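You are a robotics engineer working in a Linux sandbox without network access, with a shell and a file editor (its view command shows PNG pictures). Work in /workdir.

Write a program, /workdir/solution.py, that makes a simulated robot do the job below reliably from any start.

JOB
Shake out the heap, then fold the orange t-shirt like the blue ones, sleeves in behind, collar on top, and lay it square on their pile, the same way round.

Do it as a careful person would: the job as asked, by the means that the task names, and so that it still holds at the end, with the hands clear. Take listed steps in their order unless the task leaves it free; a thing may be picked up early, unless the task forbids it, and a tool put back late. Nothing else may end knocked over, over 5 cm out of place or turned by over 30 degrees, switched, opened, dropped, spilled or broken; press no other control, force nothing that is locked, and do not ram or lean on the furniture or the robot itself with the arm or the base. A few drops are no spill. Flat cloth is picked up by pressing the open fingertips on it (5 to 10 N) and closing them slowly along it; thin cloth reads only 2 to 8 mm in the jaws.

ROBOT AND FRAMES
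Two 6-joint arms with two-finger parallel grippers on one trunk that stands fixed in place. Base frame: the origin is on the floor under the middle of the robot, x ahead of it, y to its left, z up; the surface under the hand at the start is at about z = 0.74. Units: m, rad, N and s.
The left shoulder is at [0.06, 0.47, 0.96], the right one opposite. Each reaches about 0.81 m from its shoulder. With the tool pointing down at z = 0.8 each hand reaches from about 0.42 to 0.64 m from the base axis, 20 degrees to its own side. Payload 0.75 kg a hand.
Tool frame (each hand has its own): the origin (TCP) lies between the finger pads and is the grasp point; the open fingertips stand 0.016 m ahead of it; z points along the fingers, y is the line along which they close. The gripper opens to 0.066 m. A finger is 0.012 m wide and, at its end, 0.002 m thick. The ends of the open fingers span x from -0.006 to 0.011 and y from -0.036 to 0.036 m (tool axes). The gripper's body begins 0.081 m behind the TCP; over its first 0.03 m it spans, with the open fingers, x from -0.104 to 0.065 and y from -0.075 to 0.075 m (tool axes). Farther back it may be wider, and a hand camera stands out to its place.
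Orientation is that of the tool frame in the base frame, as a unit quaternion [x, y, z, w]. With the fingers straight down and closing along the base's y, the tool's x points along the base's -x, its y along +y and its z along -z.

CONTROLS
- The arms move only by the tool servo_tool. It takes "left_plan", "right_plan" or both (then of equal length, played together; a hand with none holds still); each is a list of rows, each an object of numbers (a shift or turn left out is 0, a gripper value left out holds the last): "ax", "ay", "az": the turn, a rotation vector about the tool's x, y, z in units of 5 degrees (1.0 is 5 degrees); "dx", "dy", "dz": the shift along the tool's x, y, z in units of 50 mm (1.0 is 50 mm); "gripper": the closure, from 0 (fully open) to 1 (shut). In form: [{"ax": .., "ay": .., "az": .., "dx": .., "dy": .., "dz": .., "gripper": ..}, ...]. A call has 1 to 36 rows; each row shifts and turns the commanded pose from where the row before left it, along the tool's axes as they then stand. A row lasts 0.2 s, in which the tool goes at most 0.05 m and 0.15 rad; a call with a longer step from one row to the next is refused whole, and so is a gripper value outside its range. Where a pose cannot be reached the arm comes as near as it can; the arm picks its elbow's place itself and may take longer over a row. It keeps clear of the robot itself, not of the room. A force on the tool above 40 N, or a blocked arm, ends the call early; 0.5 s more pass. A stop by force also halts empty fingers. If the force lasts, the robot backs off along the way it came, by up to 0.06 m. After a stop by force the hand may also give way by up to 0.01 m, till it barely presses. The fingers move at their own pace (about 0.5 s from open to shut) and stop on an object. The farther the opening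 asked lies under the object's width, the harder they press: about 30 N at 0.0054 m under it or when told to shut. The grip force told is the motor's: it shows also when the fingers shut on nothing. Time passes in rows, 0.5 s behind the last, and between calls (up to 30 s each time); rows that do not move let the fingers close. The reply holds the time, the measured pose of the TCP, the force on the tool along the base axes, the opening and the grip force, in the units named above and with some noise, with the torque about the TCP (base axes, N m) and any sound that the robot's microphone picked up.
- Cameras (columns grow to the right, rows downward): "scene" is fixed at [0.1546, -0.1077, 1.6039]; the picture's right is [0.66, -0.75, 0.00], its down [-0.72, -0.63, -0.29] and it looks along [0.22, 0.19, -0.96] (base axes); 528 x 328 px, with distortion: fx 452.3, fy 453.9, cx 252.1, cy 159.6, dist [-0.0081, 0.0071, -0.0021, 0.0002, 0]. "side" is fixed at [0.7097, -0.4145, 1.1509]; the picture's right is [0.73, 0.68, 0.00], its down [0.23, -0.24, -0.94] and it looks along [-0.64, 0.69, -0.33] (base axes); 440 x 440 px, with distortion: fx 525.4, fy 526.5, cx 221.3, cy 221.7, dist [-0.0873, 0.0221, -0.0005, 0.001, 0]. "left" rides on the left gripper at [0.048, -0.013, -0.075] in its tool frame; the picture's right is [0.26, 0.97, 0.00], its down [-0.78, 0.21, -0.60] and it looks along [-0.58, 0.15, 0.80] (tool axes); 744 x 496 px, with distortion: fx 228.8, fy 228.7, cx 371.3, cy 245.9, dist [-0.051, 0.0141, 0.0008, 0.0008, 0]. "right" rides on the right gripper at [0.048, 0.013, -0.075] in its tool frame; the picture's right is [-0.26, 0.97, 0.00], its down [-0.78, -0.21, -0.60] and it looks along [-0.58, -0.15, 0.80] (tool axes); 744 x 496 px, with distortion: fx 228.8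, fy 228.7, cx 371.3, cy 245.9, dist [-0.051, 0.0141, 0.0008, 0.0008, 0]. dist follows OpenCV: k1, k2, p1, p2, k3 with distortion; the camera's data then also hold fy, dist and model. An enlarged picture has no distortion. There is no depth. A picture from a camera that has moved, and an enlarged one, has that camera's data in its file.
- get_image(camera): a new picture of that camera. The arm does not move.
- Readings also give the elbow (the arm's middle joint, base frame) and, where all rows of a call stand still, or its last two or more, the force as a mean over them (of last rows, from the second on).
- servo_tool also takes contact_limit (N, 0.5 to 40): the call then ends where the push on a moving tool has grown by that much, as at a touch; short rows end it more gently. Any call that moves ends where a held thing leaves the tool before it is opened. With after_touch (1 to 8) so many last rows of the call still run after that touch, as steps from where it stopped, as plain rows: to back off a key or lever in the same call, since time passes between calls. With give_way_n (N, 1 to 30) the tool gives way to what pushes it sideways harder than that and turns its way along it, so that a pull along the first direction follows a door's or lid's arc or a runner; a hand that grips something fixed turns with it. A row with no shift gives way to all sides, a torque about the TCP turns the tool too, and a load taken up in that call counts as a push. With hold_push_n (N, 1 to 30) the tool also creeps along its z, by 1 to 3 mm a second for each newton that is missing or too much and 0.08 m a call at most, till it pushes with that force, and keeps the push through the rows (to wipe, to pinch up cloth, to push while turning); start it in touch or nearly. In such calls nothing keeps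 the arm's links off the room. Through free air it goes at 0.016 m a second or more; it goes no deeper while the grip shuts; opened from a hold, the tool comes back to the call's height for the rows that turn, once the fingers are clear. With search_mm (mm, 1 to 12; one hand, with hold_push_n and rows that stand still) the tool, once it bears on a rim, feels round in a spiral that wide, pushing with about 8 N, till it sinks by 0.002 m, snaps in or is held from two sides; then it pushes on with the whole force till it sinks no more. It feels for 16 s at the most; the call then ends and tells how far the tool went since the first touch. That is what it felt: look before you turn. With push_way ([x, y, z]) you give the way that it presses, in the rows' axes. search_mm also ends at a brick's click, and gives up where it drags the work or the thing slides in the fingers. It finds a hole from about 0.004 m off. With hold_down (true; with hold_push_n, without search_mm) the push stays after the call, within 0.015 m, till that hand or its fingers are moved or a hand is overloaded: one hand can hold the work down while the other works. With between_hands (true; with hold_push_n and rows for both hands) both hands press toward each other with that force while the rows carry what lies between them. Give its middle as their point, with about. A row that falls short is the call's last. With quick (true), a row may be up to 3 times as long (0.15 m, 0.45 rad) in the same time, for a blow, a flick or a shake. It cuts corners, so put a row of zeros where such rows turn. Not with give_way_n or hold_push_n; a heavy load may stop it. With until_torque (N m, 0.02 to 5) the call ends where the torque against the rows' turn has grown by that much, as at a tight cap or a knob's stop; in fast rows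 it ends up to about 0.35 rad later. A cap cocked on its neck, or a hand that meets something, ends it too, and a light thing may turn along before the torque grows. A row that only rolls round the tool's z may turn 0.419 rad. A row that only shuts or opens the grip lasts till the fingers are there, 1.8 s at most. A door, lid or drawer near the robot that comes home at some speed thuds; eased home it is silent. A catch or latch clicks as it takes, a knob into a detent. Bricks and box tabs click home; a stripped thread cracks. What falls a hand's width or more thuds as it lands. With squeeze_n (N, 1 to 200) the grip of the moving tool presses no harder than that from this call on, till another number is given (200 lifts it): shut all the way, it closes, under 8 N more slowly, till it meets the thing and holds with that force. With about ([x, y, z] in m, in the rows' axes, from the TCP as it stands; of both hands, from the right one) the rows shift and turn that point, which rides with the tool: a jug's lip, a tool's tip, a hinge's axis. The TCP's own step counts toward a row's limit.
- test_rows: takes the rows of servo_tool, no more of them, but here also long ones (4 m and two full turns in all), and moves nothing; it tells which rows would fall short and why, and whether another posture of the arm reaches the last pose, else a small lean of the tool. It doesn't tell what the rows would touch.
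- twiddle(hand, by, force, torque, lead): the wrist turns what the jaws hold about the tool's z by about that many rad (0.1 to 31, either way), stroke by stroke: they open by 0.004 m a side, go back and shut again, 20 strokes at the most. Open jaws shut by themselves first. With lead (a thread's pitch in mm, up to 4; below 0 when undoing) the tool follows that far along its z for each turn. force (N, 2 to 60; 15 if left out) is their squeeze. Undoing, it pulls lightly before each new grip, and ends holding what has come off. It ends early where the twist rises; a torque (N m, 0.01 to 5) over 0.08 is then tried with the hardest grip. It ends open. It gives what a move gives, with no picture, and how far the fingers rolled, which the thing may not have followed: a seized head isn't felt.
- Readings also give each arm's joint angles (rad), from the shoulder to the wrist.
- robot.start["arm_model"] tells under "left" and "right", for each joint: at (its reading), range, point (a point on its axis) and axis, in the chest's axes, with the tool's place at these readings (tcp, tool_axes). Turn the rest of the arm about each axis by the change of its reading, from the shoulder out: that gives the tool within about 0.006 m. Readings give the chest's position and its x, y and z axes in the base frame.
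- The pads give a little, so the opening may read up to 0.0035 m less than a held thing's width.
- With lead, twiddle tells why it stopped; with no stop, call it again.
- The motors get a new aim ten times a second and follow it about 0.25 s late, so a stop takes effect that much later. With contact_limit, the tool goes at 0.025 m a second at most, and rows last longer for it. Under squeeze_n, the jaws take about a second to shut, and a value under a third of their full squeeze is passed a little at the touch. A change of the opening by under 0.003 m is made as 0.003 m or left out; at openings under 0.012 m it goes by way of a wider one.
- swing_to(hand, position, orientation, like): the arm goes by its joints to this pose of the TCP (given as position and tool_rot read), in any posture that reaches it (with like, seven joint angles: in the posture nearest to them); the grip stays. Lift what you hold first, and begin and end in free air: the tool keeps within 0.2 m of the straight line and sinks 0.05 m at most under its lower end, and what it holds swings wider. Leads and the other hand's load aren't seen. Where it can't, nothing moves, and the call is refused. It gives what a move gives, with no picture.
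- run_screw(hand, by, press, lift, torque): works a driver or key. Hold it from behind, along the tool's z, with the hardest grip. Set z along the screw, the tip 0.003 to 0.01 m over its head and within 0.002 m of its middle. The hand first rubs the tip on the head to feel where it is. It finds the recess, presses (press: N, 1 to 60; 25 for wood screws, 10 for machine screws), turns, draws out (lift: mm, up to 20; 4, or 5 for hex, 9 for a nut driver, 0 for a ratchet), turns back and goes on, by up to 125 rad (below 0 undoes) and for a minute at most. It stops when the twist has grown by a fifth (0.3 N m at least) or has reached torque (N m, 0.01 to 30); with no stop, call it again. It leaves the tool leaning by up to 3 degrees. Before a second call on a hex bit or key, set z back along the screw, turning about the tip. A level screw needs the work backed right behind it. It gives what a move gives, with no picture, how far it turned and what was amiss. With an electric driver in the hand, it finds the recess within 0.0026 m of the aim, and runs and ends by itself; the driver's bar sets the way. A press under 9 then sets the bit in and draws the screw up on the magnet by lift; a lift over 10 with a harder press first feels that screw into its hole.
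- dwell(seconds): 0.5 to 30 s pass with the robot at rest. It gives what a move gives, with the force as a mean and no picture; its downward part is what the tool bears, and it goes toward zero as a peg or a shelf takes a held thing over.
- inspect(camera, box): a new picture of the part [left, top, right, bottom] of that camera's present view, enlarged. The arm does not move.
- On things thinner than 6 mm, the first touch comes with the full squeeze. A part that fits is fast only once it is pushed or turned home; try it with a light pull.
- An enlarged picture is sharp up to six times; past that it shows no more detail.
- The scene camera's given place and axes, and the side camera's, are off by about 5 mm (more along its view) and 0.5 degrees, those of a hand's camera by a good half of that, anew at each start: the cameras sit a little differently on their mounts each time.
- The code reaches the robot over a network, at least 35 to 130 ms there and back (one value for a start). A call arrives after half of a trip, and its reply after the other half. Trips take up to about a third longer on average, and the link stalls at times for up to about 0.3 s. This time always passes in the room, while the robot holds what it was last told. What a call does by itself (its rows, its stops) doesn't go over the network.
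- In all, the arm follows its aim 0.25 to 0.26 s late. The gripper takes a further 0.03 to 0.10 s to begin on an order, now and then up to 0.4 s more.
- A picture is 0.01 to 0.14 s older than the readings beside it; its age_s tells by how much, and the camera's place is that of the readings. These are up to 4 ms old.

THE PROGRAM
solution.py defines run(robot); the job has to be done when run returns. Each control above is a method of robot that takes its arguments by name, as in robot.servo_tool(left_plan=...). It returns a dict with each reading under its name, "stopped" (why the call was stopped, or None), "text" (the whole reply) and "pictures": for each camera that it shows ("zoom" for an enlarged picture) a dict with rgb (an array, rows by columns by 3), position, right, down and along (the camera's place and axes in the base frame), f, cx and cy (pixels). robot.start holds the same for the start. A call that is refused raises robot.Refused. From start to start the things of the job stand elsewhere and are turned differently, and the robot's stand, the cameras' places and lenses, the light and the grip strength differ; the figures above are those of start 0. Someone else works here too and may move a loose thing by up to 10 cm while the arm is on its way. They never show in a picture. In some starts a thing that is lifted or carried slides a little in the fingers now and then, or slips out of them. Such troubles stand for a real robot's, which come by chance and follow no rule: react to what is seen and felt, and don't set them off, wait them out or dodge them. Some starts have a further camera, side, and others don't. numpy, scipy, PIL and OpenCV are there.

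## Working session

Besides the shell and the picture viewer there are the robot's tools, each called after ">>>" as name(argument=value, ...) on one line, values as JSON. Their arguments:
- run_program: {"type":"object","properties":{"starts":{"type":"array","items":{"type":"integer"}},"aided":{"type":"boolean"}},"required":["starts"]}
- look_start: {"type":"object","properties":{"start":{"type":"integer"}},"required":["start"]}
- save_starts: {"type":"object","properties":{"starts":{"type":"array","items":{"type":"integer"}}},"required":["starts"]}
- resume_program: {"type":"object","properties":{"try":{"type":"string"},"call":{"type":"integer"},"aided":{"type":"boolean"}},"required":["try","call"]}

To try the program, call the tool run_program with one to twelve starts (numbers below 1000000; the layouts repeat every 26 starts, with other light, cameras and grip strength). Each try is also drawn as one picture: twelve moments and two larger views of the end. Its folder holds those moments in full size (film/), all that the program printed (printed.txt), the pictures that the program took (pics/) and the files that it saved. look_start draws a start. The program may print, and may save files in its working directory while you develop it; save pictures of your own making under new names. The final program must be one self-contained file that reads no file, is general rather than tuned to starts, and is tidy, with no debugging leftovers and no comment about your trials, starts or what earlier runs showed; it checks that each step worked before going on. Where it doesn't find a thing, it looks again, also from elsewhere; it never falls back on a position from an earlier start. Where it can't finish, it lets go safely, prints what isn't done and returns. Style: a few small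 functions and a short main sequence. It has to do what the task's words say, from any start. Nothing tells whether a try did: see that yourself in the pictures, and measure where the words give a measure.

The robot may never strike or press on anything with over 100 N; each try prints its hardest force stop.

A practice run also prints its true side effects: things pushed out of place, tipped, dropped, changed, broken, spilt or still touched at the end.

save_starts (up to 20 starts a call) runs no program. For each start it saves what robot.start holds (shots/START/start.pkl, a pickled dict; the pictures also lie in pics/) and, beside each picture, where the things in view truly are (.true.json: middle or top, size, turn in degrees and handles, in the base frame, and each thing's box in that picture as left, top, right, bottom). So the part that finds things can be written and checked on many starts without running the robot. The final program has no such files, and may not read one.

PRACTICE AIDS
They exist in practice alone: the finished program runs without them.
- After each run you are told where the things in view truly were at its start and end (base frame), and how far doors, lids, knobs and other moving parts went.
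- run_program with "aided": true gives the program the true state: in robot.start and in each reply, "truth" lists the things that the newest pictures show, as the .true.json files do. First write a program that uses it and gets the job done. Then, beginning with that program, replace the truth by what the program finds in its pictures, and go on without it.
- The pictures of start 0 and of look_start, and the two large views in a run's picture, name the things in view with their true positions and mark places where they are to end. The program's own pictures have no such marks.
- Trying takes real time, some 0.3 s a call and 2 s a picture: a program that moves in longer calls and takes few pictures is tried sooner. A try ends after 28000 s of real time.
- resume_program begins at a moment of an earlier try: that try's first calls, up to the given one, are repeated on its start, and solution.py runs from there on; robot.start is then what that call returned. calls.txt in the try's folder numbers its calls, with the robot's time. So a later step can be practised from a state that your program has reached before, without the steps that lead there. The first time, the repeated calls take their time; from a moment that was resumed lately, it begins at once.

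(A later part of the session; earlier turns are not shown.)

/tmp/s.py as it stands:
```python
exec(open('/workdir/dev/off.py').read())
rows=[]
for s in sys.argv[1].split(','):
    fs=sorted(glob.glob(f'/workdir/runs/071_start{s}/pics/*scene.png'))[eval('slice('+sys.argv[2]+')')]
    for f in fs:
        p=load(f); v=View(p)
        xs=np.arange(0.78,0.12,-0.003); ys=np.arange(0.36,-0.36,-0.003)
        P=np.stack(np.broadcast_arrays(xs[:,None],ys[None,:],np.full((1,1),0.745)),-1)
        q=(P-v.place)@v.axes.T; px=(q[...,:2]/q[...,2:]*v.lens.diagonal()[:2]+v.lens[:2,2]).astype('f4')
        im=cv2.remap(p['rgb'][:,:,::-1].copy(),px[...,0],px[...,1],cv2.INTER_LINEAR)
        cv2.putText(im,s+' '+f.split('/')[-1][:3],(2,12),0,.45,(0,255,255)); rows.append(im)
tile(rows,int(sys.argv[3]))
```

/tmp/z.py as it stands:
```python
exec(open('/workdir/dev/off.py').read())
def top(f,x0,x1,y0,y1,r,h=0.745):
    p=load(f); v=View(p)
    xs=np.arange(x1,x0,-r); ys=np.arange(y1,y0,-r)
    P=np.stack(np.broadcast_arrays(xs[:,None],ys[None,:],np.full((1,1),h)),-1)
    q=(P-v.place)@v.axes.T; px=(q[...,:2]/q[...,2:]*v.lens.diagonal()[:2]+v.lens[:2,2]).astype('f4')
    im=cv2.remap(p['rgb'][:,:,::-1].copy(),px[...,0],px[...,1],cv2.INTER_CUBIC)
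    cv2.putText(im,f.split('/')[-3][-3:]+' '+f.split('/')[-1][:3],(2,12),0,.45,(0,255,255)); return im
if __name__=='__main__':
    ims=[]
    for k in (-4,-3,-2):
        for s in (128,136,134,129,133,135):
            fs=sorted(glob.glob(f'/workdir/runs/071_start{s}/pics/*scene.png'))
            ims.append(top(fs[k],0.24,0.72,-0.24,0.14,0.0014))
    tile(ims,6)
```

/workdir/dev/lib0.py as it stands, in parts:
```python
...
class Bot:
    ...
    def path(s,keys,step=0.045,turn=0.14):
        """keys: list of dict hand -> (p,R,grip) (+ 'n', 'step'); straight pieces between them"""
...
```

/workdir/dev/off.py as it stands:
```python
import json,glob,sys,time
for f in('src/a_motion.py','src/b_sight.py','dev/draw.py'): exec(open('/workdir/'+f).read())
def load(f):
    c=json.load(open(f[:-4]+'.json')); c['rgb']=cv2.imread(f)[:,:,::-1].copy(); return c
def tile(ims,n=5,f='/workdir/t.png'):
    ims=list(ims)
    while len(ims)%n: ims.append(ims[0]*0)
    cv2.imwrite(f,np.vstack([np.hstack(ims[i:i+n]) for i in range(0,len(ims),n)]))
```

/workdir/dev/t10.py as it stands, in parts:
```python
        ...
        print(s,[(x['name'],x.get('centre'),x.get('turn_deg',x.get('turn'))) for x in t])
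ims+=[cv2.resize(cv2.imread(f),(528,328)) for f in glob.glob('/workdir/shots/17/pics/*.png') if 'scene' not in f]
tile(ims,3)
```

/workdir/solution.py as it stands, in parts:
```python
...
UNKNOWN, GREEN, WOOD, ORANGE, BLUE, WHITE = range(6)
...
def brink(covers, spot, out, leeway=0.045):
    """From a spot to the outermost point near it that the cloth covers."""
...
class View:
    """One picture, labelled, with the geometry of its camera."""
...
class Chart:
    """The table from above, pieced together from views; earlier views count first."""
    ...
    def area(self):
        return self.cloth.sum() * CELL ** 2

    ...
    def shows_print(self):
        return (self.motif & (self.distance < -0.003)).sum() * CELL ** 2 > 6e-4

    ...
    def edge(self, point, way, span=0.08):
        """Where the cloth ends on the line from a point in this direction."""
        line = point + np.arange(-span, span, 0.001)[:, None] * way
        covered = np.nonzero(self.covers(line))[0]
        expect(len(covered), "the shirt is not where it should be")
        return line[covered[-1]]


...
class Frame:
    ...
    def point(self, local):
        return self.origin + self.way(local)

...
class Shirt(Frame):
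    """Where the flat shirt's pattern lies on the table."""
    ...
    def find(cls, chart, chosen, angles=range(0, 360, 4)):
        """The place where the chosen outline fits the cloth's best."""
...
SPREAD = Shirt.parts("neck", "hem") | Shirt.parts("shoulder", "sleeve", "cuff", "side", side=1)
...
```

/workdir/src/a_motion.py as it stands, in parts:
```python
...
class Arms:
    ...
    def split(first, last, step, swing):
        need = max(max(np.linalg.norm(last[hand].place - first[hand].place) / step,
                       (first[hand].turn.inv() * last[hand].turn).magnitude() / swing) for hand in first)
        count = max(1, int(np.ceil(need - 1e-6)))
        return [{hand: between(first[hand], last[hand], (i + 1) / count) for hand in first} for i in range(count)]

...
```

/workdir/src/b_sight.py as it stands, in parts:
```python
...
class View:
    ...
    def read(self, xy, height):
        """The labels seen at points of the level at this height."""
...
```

```bash
cd /workdir && cat > /tmp/y.py <<'E'
__name__='x'
exec(open('/tmp/z.py').read())
ims=[]
for s,ks in ((130,('086','097','108','119','130','141')),(127,('103','114','126','138','150','162'))):
    for k in ks: ims.append(cv2.resize(top(f'/workdir/runs/071_start{s}/pics/{k}_scene.png',0.25,0.75,-0.35,0.30,0.0023),(280,215)))
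for s,ks in ((130,('090','101','112','123','134','145')),(127,('107','119','131','143','155','165'))):
    for k in ks:
        im=cv2.imread(f'/workdir/runs/071_start{s}/pics/{k}_right.png')[60:400,150:600]; im=cv2.resize(im,(280,215)); cv2.putText(im,f'{s} {k}',(2,12),0,.45,(0,255,255)); ims.append(im)
tile(ims,6)
E
python /tmp/y.py; sed -n 140,260p src/a_motion.py | grep -v '#dev$'; grep -n "EMPTY" src/a_motion.py; cat runs/071_start130/pics/090_right.json | tr -d '\n ' | cut -c1-400
```

```text
# ---------------------------------------------------------------- moving

Aim = namedtuple("Aim", "place turn grip", defaults=(None, None, None))


def tips_at(xy, height, turn):
    """The pose that has the fingertips at this height over a point."""
    return Aim(at(xy, height) - TIPS * turn.apply(Z), turn)


def between(first, last, share):
    """The pose at this share of the way between two poses."""
    swing = (first.turn.inv() * last.turn).as_rotvec()
    return Aim(first.place + share * (last.place - first.place),
               first.turn * Rotation.from_rotvec(share * swing), last.grip)


def halfway(hand, first, last):
    """The pose midway between two, on the way round that the wrist's twist allows."""
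    middle = between(first, last, 0.5)
    before, twist, after = (arm_angles(hand, pose.place, pose.turn)[2][2] for pose in (first, middle, last))
    wound = abs(after - before) > 2 and abs(twist - (before + after) / 2) > 2
    return middle._replace(turn=middle.turn * yawing(np.pi)) if wound else middle


class Arms:
    """Both arms: keeps track of the commanded poses and turns ways into rows."""

    def __init__(self, robot):
        self.robot = robot
        self.readings = robot.start
        self.aim = {hand: self.pose(hand) for hand in HANDS}

    def pose(self, hand):
        return Aim(np.array(self.readings[hand + "_position"]), Rotation.from_quat(self.readings[hand + "_tool_rot"]))

    def tips(self, hand):
        """Where the fingertips are."""
        pose = self.pose(hand)
        return pose.place + TIPS * pose.turn.apply(Z)

    def holds(self, hand):
        return EMPTY < self.readings[hand + "_opening"] < 0.02

    def push(self, hand):
        """How hard the hand presses down."""
        return self.readings[hand + "_ft_force"][2]

    def gap(self):
        return np.linalg.norm(self.pose("left").place - self.pose("right").place)

    def move(self, *legs, step=0.045, quick=False):
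        """Go through legs, each a dict of hand: Aim; what an Aim leaves out stays."""
        swing = 0.42 if quick else 0.14
        hands = [hand for hand in HANDS if any(hand in leg for leg in legs)]
        wanted = {hand: self.aim[hand] for hand in hands}
        poses = [wanted]
        for leg in legs:
            goal = {}
            for hand in hands:
                place, turn, grip = leg.get(hand, Aim())
                goal[hand] = Aim(wanted[hand].place if place is None else np.array(place, float),
                                 wanted[hand].turn if turn is None else turn, grip)
            far = any((wanted[hand].turn.inv() * goal[hand].turn).magnitude() > 1 for hand in hands)
            stages = [wanted, *[{hand: halfway(hand, wanted[hand], goal[hand]) for hand in hands}] * far, goal]
            for pose in sum((self.split(*ends, step, swing) for ends in zip(stages, stages[1:])), []):
                pose = {hand: aim._replace(turn=within_reach(hand, aim.place, aim.turn)) for hand, aim in pose.items()}
                poses += self.split(poses[-1], pose, step * 1.05, swing * 1.05)
            wanted = goal
        for first in range(0, len(poses) - 1, 36):
            self.play(poses[first:first + 37], quick)

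    @staticmethod
    def split(first, last, step, swing):
        need = max(max(np.linalg.norm(last[hand].place - first[hand].place) / step,
                       (first[hand].turn.inv() * last[hand].turn).magnitude() / swing) for hand in first)
        count = max(1, int(np.ceil(need - 1e-6)))
        return [{hand: between(first[hand], last[hand], (i + 1) / count) for hand in first} for i in range(count)]

    def play(self, poses, quick):
        plans = {hand + "_plan": [] for hand in poses[0]}
        for before, after in zip(poses, poses[1:]):
            for hand, aim in after.items():
                back = before[hand].turn.inv()
                values = [*back.apply(aim.place - before[hand].place) / 0.05,
                          *(back * aim.turn).as_rotvec(degrees=True) / 5]
                row = dict(zip(("dx", "dy", "dz", "ax", "ay", "az"), map(float, values)))
                if aim.grip is not None:
                    row["gripper"] = float(aim.grip)
                plans[hand + "_plan"].append(row)
        try:
            self.readings = self.robot.servo_tool(**plans, quick=quick)
        except self.robot.Refused as refusal:
            raise Trouble(f"a move was refused: {refusal}") from None
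        why = self.readings["stopped"] or next((key for key in self.readings if "out of reach" in key), None)
        for hand, aim in poses[-1].items():
            self.aim[hand] = self.pose(hand) if why else aim._replace(grip=None)
        if why:
            raise Trouble(why)
21:EMPTY = 0.0007               # shut jaws that read less hold nothing
182:        return EMPTY < self.readings[hand + "_opening"] < 0.02
{"position":[0.5949,-0.3066,0.8382],"right":[-0.9235,0.3599,0.1329],"down":[0.2609,0.3355,0.9052],"along":[0.2812,0.8706,-0.4038],"f":228.8,"cx":371.3,"cy":245.9,"fy":228.7,"dist":[-0.051,0.0141,0.0008,0.0008,0],"model":"radial","age_s":0.039}
```

View /workdir/t.png

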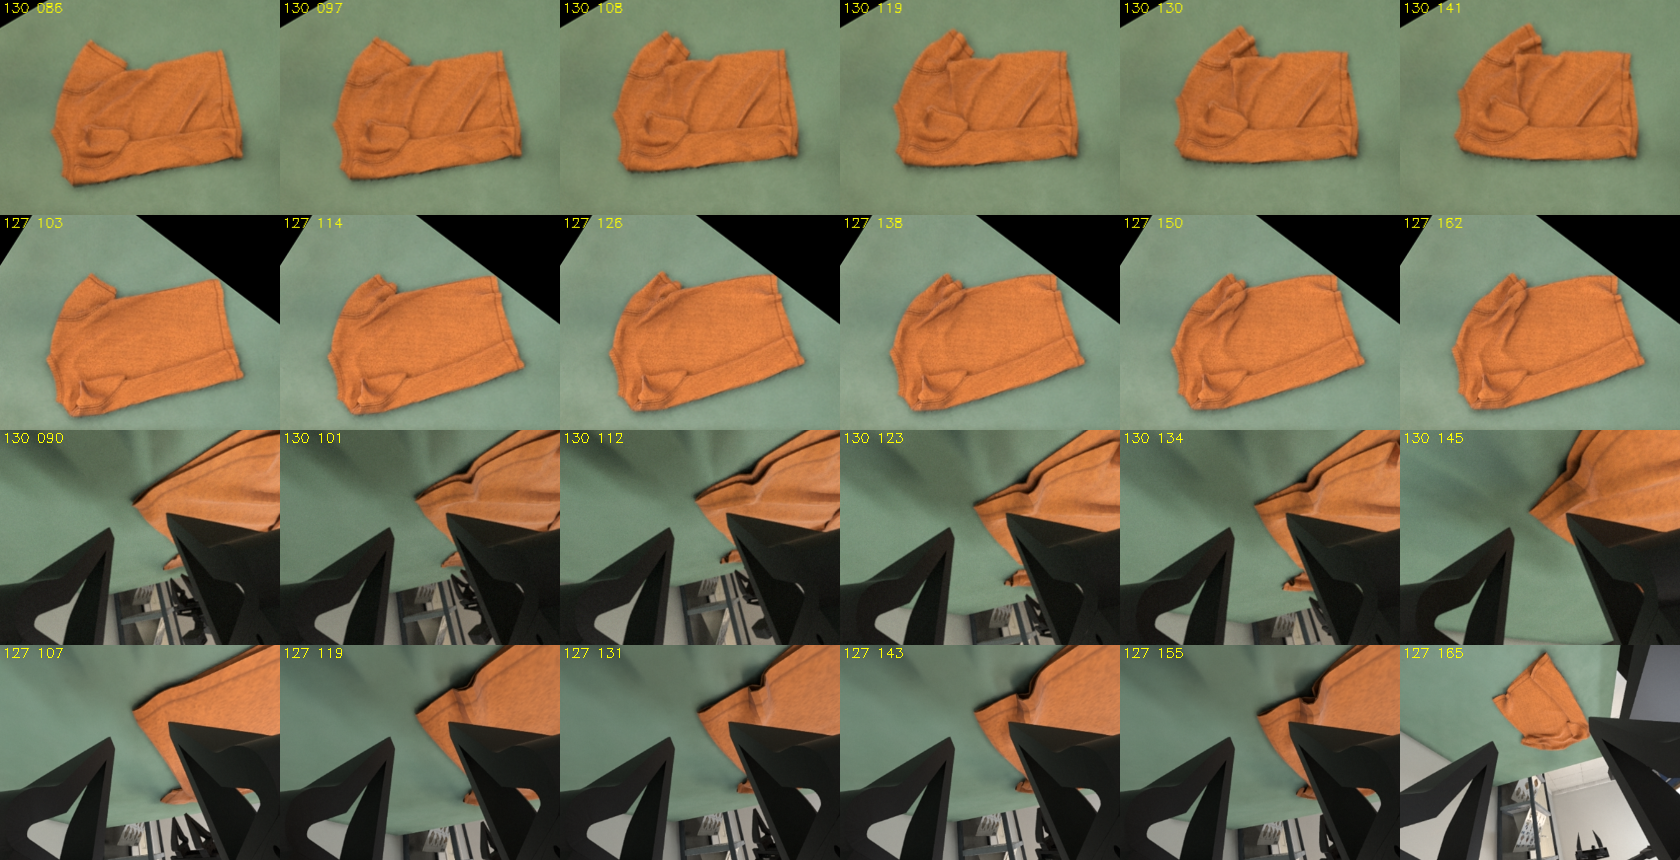

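```bash
cd /workdir && grep -n '#dev' src/c_hands.py src/a_motion.py | cut -c1-260 | head -20; for d in runs/06[5-9]_start*; do awk -v d=$d '/STEP/{s=$2} s=="fold_far_side" && (/pinch|TROUBLE|closed|open/){print d, $0}' $d/printed.txt; done | cut -c1-230 | grep -i "right\|TROUBLE" | head -90
```

```text
(no output)
```

```bash
cd /workdir && head -60 runs/069_start115/printed.txt | cut -c1-220; cat dev/f1.py | head -70; grep -l "right hand holds no" runs/06*/printed.txt | head -40
```

```text
The shirt lies folded on the pile.
ROUNDS=6
GUARD[0]=2500
```

```bash
cd /workdir && cat sum | head -20; ls runs/069_start115 | head; cat dev/*.py | grep -n "def say" -A6 | head -30; cat mk
```

```text
#!/bin/bash
date; for d in $(ls -d /workdir/runs/$1_*); do echo "== $d"; grep -E "${2:-TROUBLE|!!|^END|^drift|^first|^held|GUARD|^flank|^top|^strip|^packet}" $d/log.txt | head -40 | sed -E 's/ [lr]:\[.*!!/ !!/' | cut -c1-140; grep -A12 Traceback $d/printed.txt | tail -5; done
calls.txt
end_154.png
film
film.png
log.txt
pics
printed.txt
snap_047_flank.png
snap_064_spread.png
snap_069_near.png
357:def say(*a): print(*a,file=LOG,flush=True)
358-def _caller():
359-    f=sys._getframe(2); n=[]
360-    while f and len(n)<2:
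361-        if f.f_code.co_name not in('move','play','wrapped','<lambda>'): n.append(f.f_code.co_name)
362-        f=f.f_back
363-    return '<'.join(n)
--
491:def say(*a): print(*a,file=LOG,flush=True)
492-class Bot:
493-    def __init__(s,robot):
494-        s.robot=robot; s.t0=time.time(); s.note(robot.start)
495-        s.cmd={h:s.pose(h) for h in HANDS}
496-    def note(s,r):
497-        if 'time' in r: s.r=r
#!/bin/bash
cd /workdir; cat src/[a-z]_*.py dev/draw.py dev/hooks.py "$@" > solution.py; python3 -m py_compile solution.py; date
```

```bash
cd /workdir && awk '/STEP fold_far_side/{p=1} /STEP turn_strip/{p=0} p' runs/069_start115/log.txt | cut -c1-220 | head -20; echo; for d in runs/06[4-9]_start*; do awk -v d=$d '/^STEP/{s=$2; n=0} s=="fold_far_side" && /pinch<fold_far/ {l2=l1; l1=$0} s=="fold_far_side" && /TROUBLE/{print d, $0; print "   ", l2; print "   ", l1}' $d/log.txt; done | cut -c1-230 | head -70
```

```text
STEP fold_far_side 75 t=110
  survey: area 0.110 print False blind 0 cam {'left': [-1.7, -1.4, 1.0], 'right': [0.0, 0.0, 0.0]} real 1050
fits [1.   0.95 0.9 ] 0.004 [-0.096 -0.087] ext 0.234
77 [pinch<fold_far_side] t=111.9 l:[0.571, 0.125, 0.887] e=[-4, -3, 3] o=39.7 F=[-11.8, 7.1, -1.6] r:[0.576, -0.197, 0.885] e=[-2, 0, 0] o=39.7 F=[-14.5, -6.5, -1.9] 
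78 [pinch<fold_far_side] t=113.0 l:[0.581, 0.12, 0.81] e=[1, -2, 9] o=39.7 F=[-0.4, -1.6, 3.7] r:[0.582, -0.194, 0.806] e=[4, -2, 5] o=39.7 F=[2.4, 0.6, 2.9] 
  edge shift left 1 0 spot [0.6   0.115] lean 18 off 0
  edge shift right 8 -1 spot [ 0.589 -0.177] lean 12 off 10
81 [pinch<fold_far_side] t=114.7 l:[0.59, 0.114, 0.757] e=[3, -1, 12] o=40.0 F=[-11.0, 7.7, 8.1] r:[0.587, -0.182, 0.76] e=[4, -2, 11] o=40.0 F=[-12.0, -6.7, 10.7] 
82 [pinch<fold_far_side] t=116.7 l:[0.59, 0.111, 0.757] e=[2, -4, 9] o=2.6 F=[-9.7, 6.3, 4.7] r:[0.587, -0.178, 0.76] e=[5, 2, 7] o=7.0 F=[1.7, 0.8, 6.6] 
84 [turn_over<fold_far_side] t=120.4 l:[0.341, 0.051, 0.782] e=[4, -2, 11] o=2.6 F=[0.1, -1.4, 2.2] r:[0.481, -0.203, 0.773] e=[3, 0, 2] o=3.2 F=[3.5, 2.8, 0.8] 
85 [brush_off<fold_far_side] t=121.3 l:[0.341, 0.051, 0.78] e=[4, -2, 9] o=26.2 F=[0.0, -0.2, 2.4] r:[0.48, -0.203, 0.772] e=[2, 0, 1] o=26.2 F=[0.5, -0.9, -0.6] 
86 [brush_off<fold_far_side] t=123.1 l:[0.299, 0.05, 0.845] e=[2, 5, -6] o=26.2 F=[0.6, 0.6, -5.3] r:[0.442, -0.212, 0.846] e=[2, -1, -5] o=26.2 F=[8.1, 3.0, -3.5] 

runs/066_start84 TROUBLE the shirt does not lie flat on its face
    
    
runs/066_start86 TROUBLE the shirt does not lie flat on its face
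    
    
runs/066_start86 TROUBLE the shirt does not lie flat on its face
    
    
runs/067_start93 TROUBLE the shirt is not where it should be
    
    
runs/068_start110 TROUBLE the left hand cannot get at [0.68 0.08]
    
    
runs/068_start110 TROUBLE the left hand cannot get at [0.67 0.06]
    
    
```

```bash
cd /workdir && cat > /tmp/p.py <<'E'
import glob,re
for d in sorted(glob.glob('/workdir/runs/06[5-9]_start*')):
    L=[l for l in open(d+'/log.txt')]
    for i,l in enumerate(L):
        if '[turn_over<fold_far_side]' in l:
            P=[x for x in L[max(0,i-4):i] if '[pinch<fold_far' in x][-2:]
            sh=[x.strip()[11:] for x in L[max(0,i-7):i] if 'edge shift right' in x]
            def g(x):
                m=re.search(r't=([\d.]+).* l:.*?o=([\d.-]+) F=\[(.*?)\] r:\[(.*?)\] e=\[(.*?)\] o=([\d.-]+) F=\[(.*?)\]',x); return m.groups()
            try:
                a,b,c=g(P[0]),g(P[1]),g(l)
                print(d[-12:],'dt %.1f'%(float(b[0])-float(a[0])),'lo',b[1],'| r e',a[4],'F',a[6].split(',')[2],'-> e',b[4],'F',b[6].split(',')[2],'o',b[5],'then',c[5],sh)
            except Exception as e: print(d,e)
E
python /tmp/p.py | cut -c1-200 | head -70; grep -h "\[pinch" runs/06[5-9]_start*/log.txt | grep -E "o=(1[0-9]|2[0-9])\.[0-9] " | cut -c1-200 | head -40
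```

```text
/065_start64 dt 2.0 lo 3.6 | r e 8, -4, 16 F  13.4 -> e 7, 0, 10 F  6.4 o 2.5 then 2.3 ['right -2 0 spot [ 0.598 -0.169] lean 21 off 10']
/065_start65 dt 1.5 lo 5.3 | r e 5, -2, 11 F  9.7 -> e 5, 1, 6 F  4.5 o 4.2 then 3.2 ['right 0 0 spot [ 0.607 -0.191] lean 27 off 10']
/065_start67 dt 1.6 lo 5.1 | r e 7, 1, 13 F  11.3 -> e 5, 6, 8 F  6.8 o 3.2 then 3.0 ['right 4 0 spot [ 0.631 -0.174] lean 27 off 30']
/065_start70 dt 1.5 lo 5.3 | r e 3, 0, 9 F  6.1 -> e 2, 3, 4 F  3.1 o 3.2 then 3.2 ['right 3 0 spot [ 0.593 -0.171] lean 18 off 10']
/065_start72 dt 1.7 lo 2.3 | r e 4, -2, 10 F  10.4 -> e 4, 2, 6 F  4.7 o 4.1 then 3.8 ['right -3 0 spot [ 0.603 -0.202] lean 12 off 10']
/065_start73 dt 1.6 lo 5.7 | r e 5, -3, 12 F  10.5 -> e 5, 1, 8 F  5.6 o 2.9 then 2.6 ['right -1 0 spot [ 0.615 -0.192] lean 18 off 20']
/065_start74 dt 1.6 lo 3.2 | r e 5, 1, 16 F  13.3 -> e 4, 5, 10 F  8.2 o 2.5 then 2.5 ['right -6 0 spot [ 0.613 -0.191] lean 18 off 20']
/066_start77 dt 1.5 lo 3.0 | r e 5, -1, 12 F  11.6 -> e 3, 2, 7 F  6.4 o 2.9 then 2.9 ['right -10 -1 spot [ 0.608 -0.202] lean 15 off 10']
/066_start78 dt 1.6 lo 5.7 | r e 3, -4, 8 F  6.4 -> e 4, 1, 4 F  3.6 o 3.0 then 3.0 ['right -6 0 spot [ 0.602 -0.179] lean 21 off 10']
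/066_start79 dt 1.6 lo 3.4 | r e 6, 1, 13 F  12.1 -> e 5, 4, 8 F  7.4 o 4.2 then 3.9 ['right 5 0 spot [ 0.583 -0.18 ] lean 9 off 0']
/066_start80 dt 2.0 lo 3.2 | r e 8, -4, 14 F  12.0 -> e 8, -1, 9 F  5.5 o 6.3 then 2.7 ['right 10 0 spot [ 0.588 -0.172] lean 21 off 0']
/066_start81 dt 2.1 lo 2.2 | r e 5, -2, 13 F  9.6 -> e 5, 2, 8 F  5.4 o 4.8 then 4.6 ['right 4 0 spot [ 0.581 -0.166] lean 18 off 0']
/066_start82 dt 1.7 lo 5.0 | r e 3, 0, 12 F  8.3 -> e 2, 3, 6 F  5.2 o 2.3 then 2.3 ['right 1 0 spot [ 0.582 -0.181] lean 6 off 0']
/066_start83 dt 1.5 lo 3.0 | r e 0, 7, 12 F  11.2 -> e 0, 7, 7 F  6.4 o 3.6 then 3.6 ['right 2 0 spot [ 0.583 -0.222] lean 0 off 0']
/066_start85 dt 1.6 lo 6.4 | r e 9, 0, 20 F  12.5 -> e 6, 4, 14 F  9.5 o 2.2 then 2.2 ['right 30 1 spot [ 0.613 -0.183] lean 27 off 20']
/066_start87 dt 1.7 lo 2.5 | r e 7, 1, 18 F  14.2 -> e 6, 5, 11 F  7.1 o 3.1 then 3.1 ['right -4 -1 spot [ 0.611 -0.188] lean 30 off 10']
/066_start88 dt 1.5 lo 2.4 | r e 2, 2, 10 F  7.8 -> e 2, 5, 6 F  6.4 o 5.8 then 2.4 ['right -10 0 spot [ 0.585 -0.225] lean 0 off 0']
067_start100 dt 1.5 lo 3.6 | r e 4, -1, 17 F  13.6 -> e 4, 3, 11 F  8.3 o 3.8 then 3.8 ['right -8 0 spot [ 0.621 -0.218] lean 21 off 10']
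067_start100 dt 1.5 lo 3.4 | r e 3, 3, 16 F  13.1 -> e 3, 4, 10 F  6.9 o 2.2 then 2.2 ['right -20 0 spot [ 0.595 -0.229] lean 0 off 0']
067_start101 dt 6.3 lo 3.5 | r e 1, 6, 14 F  10.1 -> e 2, 6, 9 F  6.8 o 4.0 then 3.5 ['right 10 -1 spot [ 0.576 -0.196] lean 0 off 0']
/067_start89 dt 2.3 lo 3.9 | r e 7, -5, 17 F  11.4 -> e 7, -1, 13 F  9.4 o 8.4 then 2.8 ['right -3 0 spot [ 0.616 -0.198] lean 18 off 20']
/067_start89 dt 6.4 lo 3.1 | r e 9, -5, 14 F  10.0 -> e 7, -1, 10 F  5.1 o 1.7 then 1.7 ['right 9 16 spot [ 0.616 -0.167] lean 30 off 20']
/067_start90 dt 1.6 lo 2.9 | r e 10, -1, 23 F  10.1 -> e 9, 2, 17 F  4.3 o 2.7 then 2.7 ['right -1 0 spot [ 0.642 -0.146] lean 33 off 50']
/067_start91 dt 6.4 lo 5.1 | r e 4, -3, 11 F  8.9 -> e 5, 0, 7 F  5.3 o 2.3 then 2.3 ['right -9 0 spot [ 0.611 -0.225] lean 18 off 0']
/067_start92 dt 6.4 lo 2.4 | r e 3, 2, 11 F  9.7 -> e 1, 6, 8 F  5.7 o 3.2 then 2.8 ['right -6 0 spot [ 0.606 -0.168] lean 21 off 20']
/067_start94 dt 6.4 lo 3.5 | r e 3, -2, 10 F  10.5 -> e 3, 4, 6 F  4.4 o 2.9 then 2.9 ['right -13 0 spot [ 0.598 -0.175] lean 18 off 10']
/067_start94 dt 7.2 lo 3.2 | r e 4, 2, 10 F  9.2 -> e 5, 6, 6 F  4.3 o 2.6 then 2.6 ['right -8 0 spot [ 0.614 -0.176] lean 24 off 20']
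/067_start96 dt 6.5 lo 2.7 | r e 1, 0, 8 F  7.5 -> e 2, 4, 5 F  5.0 o 4.0 then 3.6 ['right 10 0 spot [ 0.583 -0.162] lean 12 off 10']
/067_start97 dt 2.3 lo 2.9 | r e 2, 1, 11 F  9.4 -> e 3, 3, 8 F  6.7 o 3.2 then 2.9 ['right 5 0 spot [ 0.593 -0.207] lean 6 off 0']
/067_start98 dt 1.8 lo 2.6 | r e 5, -2, 9 F  8.7 -> e 5, 2, 5 F  5.3 o 4.1 then 3.8 ['right -23 0 spot [ 0.601 -0.17 ] lean 21 off 10']
/067_start99 dt 1.6 lo 7.0 | r e 5, 1, 13 F  10.6 -> e 4, 4, 9 F  7.1 o 5.0 then 3.4 ['right -1 0 spot [ 0.604 -0.16 ] lean 21 off 20']
068_start102 dt 2.2 lo 3.2 | r e 3, -4, 5 F  6.6 -> e 3, 1, 2 F  3.8 o 1.7 then 1.7 ['right -4 -1 spot [ 0.635 -0.154] lean 30 off 40']
068_start103 dt 2.1 lo 4.9 | r e 4, 0, 12 F  8.9 -> e 4, 2, 7 F  6.0 o 3.2 then 3.2 ['right 11 -1 spot [ 0.589 -0.188] lean 12 off 0']
068_start103 dt 2.0 lo 2.8 | r e 5, -1, 13 F  9.5 -> e 4, 1, 8 F  6.8 o 6.3 then 5.6 ['right 9 0 spot [ 0.591 -0.194] lean 12 off 0']
068_start104 dt 2.1 lo 2.8 | r e 1, 3, 11 F  11.2 -> e 3, 4, 7 F  6.0 o 2.4 then 2.2 ['right 8 0 spot [ 0.571 -0.212] lean 0 off 0']
068_start105 dt 1.6 lo 6.1 | r e 3, 0, 12 F  10.4 -> e 3, 4, 8 F  6.2 o 4.6 then 2.3 ['right -1 0 spot [ 0.591 -0.146] lean 30 off 10']
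068_start106 dt 2.1 lo 2.2 | r e 7, -2, 14 F  12.7 -> e 6, 1, 9 F  8.5 o 2.6 then 2.6 ['right -2 0 spot [ 0.599 -0.161] lean 30 off 10']
068_start107 dt 1.6 lo 2.4 | r e 2, -1, 12 F  10.0 -> e 2, 4, 8 F  5.3 o 3.4 then 3.1 ['right -7 0 spot [ 0.596 -0.158] lean 18 off 20']
068_start108 dt 1.8 lo 2.9 | r e 1, 4, 13 F  10.9 -> e 1, 5, 8 F  6.1 o 2.4 then 2.4 ['right -1 0 spot [ 0.576 -0.185] lean 3 off 0']
068_start111 dt 1.8 lo 2.5 | r e 7, 3, 17 F  12.5 -> e 6, 6, 11 F  8.6 o 2.1 then 1.9 ['right 13 1 spot [ 0.616 -0.182] lean 21 off 20']
068_start112 dt 1.6 lo 2.4 | r e 8, -5, 10 F  9.5 -> e 8, -3, 5 F  6.1 o 3.8 then 3.5 ['right -13 0 spot [ 0.587 -0.198] lean 6 off 0']
068_start113 dt 1.6 lo 6.3 | r e 6, 1, 16 F  11.3 -> e 6, 5, 10 F  5.6 o 1.9 then 1.8 ['right 4 0 spot [ 0.613 -0.13 ] lean 33 off 30']
069_start114 dt 1.8 lo 2.2 | r e 4, 1, 16 F  7.8 -> e 4, 6, 13 F  7.1 o 4.3 then 3.8 ['right 4 0 spot [ 0.601 -0.185] lean 18 off 10']
069_start115 dt 2.0 lo 2.6 | r e 4, -2, 11 F  10.7 -> e 5, 2, 7 F  6.6 o 7.0 then 3.2 ['right 8 -1 spot [ 0.589 -0.177] lean 12 off 10']
069_start116 dt 1.6 lo 2.8 | r e 6, -3, 16 F  14.0 -> e 6, 0, 11 F  9.6 o 3.0 then 3.0 ['right -5 0 spot [ 0.607 -0.196] lean 18 off 10']
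069_start117 dt 2.3 lo 3.1 | r e 4, -5, 11 F  9.0 -> e 5, -2, 7 F  7.7 o 5.4 then 4.4 ['right -21 1 spot [ 0.605 -0.165] lean 24 off 20']
069_start118 dt 2.0 lo 3.2 | r e 1, 1, 10 F  11.0 -> e 1, 4, 6 F  6.2 o 3.2 then 3.2 ['right 6 0 spot [ 0.578 -0.175] lean 9 off 0']
069_start119 dt 2.2 lo 1.9 | r e 4, 2, 13 F  10.5 -> e 3, 8, 9 F  5.1 o 1.5 then 1.5 ['right 0 0 spot [ 0.651 -0.18 ] lean 30 off 40']
069_start120 dt 6.4 lo 3.7 | r e 5, 0, 10 F  9.1 -> e 4, 5, 6 F  4.2 o 3.5 then 3.3 ['right 5 0 spot [ 0.6   -0.151] lean 24 off 20']
069_start122 dt 1.8 lo 2.5 | r e 1, 3, 13 F  11.6 -> e 2, 5, 8 F  7.9 o 6.5 then 3.2 ['right 7 0 spot [ 0.523 -0.22 ] lean 0 off 0']
069_start123 dt 1.8 lo 3.0 | r e 0, 9, 14 F  9.6 -> e 2, 9, 11 F  8.5 o 2.2 then 2.2 ['right 4 0 spot [ 0.581 -0.215] lean 0 off 0']
069_start124 dt 7.0 lo 2.2 | r e 5, -3, 9 F  9.4 -> e 5, 1, 5 F  4.4 o 4.0 then 3.8 ['right -7 0 spot [ 0.599 -0.202] lean 21 off 0']
069_start125 dt 12.2 lo 3.3 | r e 5, -1, 13 F  11.5 -> e 5, 3, 9 F  6.5 o 3.2 then 3.2 ['right -6 0 spot [ 0.611 -0.174] lean 21 off 20']
069_start126 dt 1.6 lo 5.3 | r e 6, 1, 15 F  12.6 -> e 4, 6, 10 F  7.0 o 2.4 then 2.4 ['right 8 0 spot [ 0.601 -0.191] lean 15 off 10']
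100 [pinch<fold_across] t=136.7 l:[0.355, 0.02, 0.76] e=[2, 4, 4] o=20.5 F=[0.5, 0.3, 0.2] r:[0.359, -0.125, 0.76] e=[3, 3, 4] o=18.6 F=[0.4, 1.8, 1.1] !! stopped in row 3 (left hand): the force on th
95 [pinch<fold_across] t=148.7 l:[0.295, 0.017, 0.759] e=[5, 3, 6] o=44.2 F=[-2.4, 3.1, 0.4] r:[0.293, -0.119, 0.758] e=[2, -7, 2] o=29.6 F=[0.0, 0.1, 1.4] !! stopped in row 2 (left hand): the force o
97 [pinch<fold_across] t=138.2 l:[0.283, 0.035, 0.76] e=[4, 5, 1] o=34.3 F=[-0.2, 0.0, -1.7] r:[0.28, -0.132, 0.758] e=[3, -1, 4] o=29.4 F=[-0.6, -1.4, 2.1] !! stopped in row 2 (left hand): the force 
19 [pinch<take_tip] t=25.8 r:[0.42, -0.001, 0.761] e=[1, 0, 5] o=23.9 F=[2.9, 4.3, 2.1] !! stopped in row 2 (right hand): the force on the tool passed its limit at 40 N (the readings are from after th
```

```bash
cd /workdir && cat > /tmp/q.py <<'E'
import sys,glob,json,cv2,numpy as np
sys.path.insert(0,'/workdir')
from solution import *
def load(f):
    c=json.load(open(f[:-4]+'.json')); c['rgb']=cv2.imread(f)[:,:,::-1].copy(); return c
ims=[]
for d in sorted(glob.glob('/workdir/runs/06[89]_start*')+glob.glob('/workdir/runs/071_start*')):
    fs=sorted(glob.glob(d+'/pics/*.png')); names=[f.split('/')[-1][4:-4] for f in fs]
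    n=0
    for i in range(2,len(fs)):
        if names[i]=='right' and names[i-1]=='left' and int(fs[i][-13:-10])==int(fs[i-1][-12:-9])+1:
            p=load(fs[i])
            if p['position'][2]>0.9 or p['position'][0]<0.5: continue
            j=max(k for k in range(i) if names[k]=='scene')
            try:
                ch=Chart([View(load(fs[j]))]); sh=Shirt.find(ch,SPREAD,range(88,120,4))
                if ch.shows_print() or ch.area()>0.125 or ch.area()<0.09: continue
                spot=ch.edge(sh.point([0.152,0.018]),sh.across,0.04)
                v=View(p); cov=lambda xy: v.read(xy,0.004)==ORANGE
                s1=brink(cov,spot,sh.across)
                inner=spot+s1-0.015*sh.across
                try: s2=brink(cov,inner-0.018*sh.along,-sh.along); margin=0.018-s2@sh.along
                except Trouble: margin=np.nan
                print(d[-8:],fs[i][-13:-10],'shift',(np.array([s1@sh.across,s1@sh.along])*1000).round(),'margin %.0f'%(margin*1000))
                a,b=np.mgrid[60:-60:-1,60:-60:-1]/1000
                im=np.dstack([cov(spot+a[...,None]*sh.across+b[...,None]*sh.along).astype('u1')*200]*3).copy()
                c=inner+0.004*sh.across-spot; cv2.circle(im,(int(60-1000*c@sh.along),int(60-1000*c@sh.across)),4,(0,0,255),-1); cv2.putText(im,d[-3:]+' '+fs[i][-13:-10],(2,12),0,.4,(0,255,255)); ims.append(im)
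            except Trouble as e: pass
while len(ims)%10: ims.append(ims[0]*0)
cv2.imwrite('/workdir/t.png',np.vstack([np.hstack(ims[i:i+10]) for i in range(0,len(ims),10)]))
E
timeout 300 python /tmp/q.py
```

```text
start102 100 shift [-4. -1.] margin 12
start104 094 shift [8. 0.] margin 19
start105 093 shift [-1.  0.] margin 30
start106 096 shift [-1.  0.] margin 28
start107 096 shift [ 9. -0.] margin 23
start108 171 shift [-1.  0.] margin 31
start111 095 shift [14.  1.] margin 8
start112 093 shift [-13.   0.] margin 33
start113 093 shift [4. 0.] margin 16
start114 107 shift [4. 0.] margin 15
start115 094 shift [ 8. -1.] margin 22
start116 095 shift [-5.  0.] margin 9
start117 092 shift [-21.   1.] margin 30
start118 097 shift [3. 0.] margin 19
start119 093 shift [0. 0.] margin 10
start120 094 shift [5. 0.] margin 16
start122 096 shift [7. 0.] margin 27
start123 260 shift [ 4. -0.] margin 21
start124 095 shift [-7.  0.] margin 22
start125 097 shift [-6.  0.] margin 28
start126 094 shift [ 8. -0.] margin 17
start127 107 shift [-3. -1.] margin 9
start127 119 shift [-2.  1.] margin 7
start127 131 shift [-3. -0.] margin 4
start127 143 shift [-3.  0.] margin 4
start127 155 shift [-3.  0.] margin 4
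start128 102 shift [-11.   0.] margin 30
start129 091 shift [-8.  3.] margin 1
start130 090 shift [-4.  0.] margin 5
start130 101 shift [-7.  0.] margin 7
start130 112 shift [-9. -0.] margin 11
start130 123 shift [-4. -0.] margin 2
start130 134 shift [-3.  1.] margin 1
start130 234 shift [-5.  0.] margin 11
start131 094 shift [-9.  0.] margin 21
start132 091 shift [-14.   0.] margin 22
start132 101 shift [-15.  -0.] margin 21
start133 094 shift [ 7. 10.] margin 12
start134 198 shift [-16.   1.] margin 36
start135 097 shift [-26.  -0.] margin 23
start135 109 shift [-28.   1.] margin 9
start136 095 shift [11.  0.] margin 33
```

View /workdir/t.png

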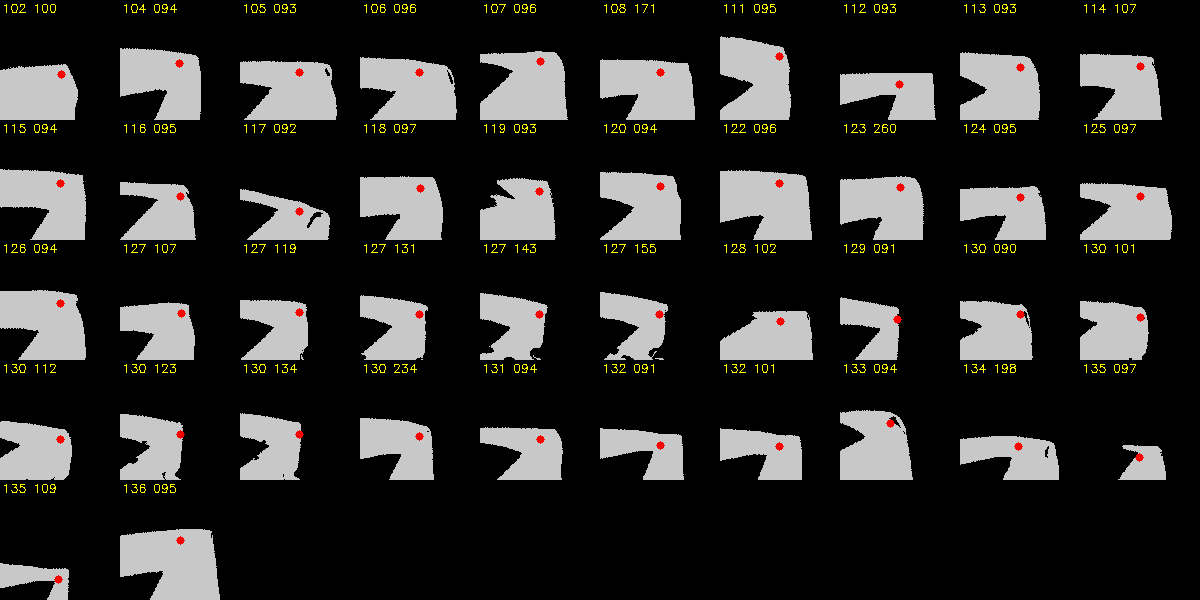

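```bash
cd /workdir && python /tmp/s.py 127 "12,None" 8 && ls runs/071_start127/pics/*scene.png | wc -l
```

```text
74
```

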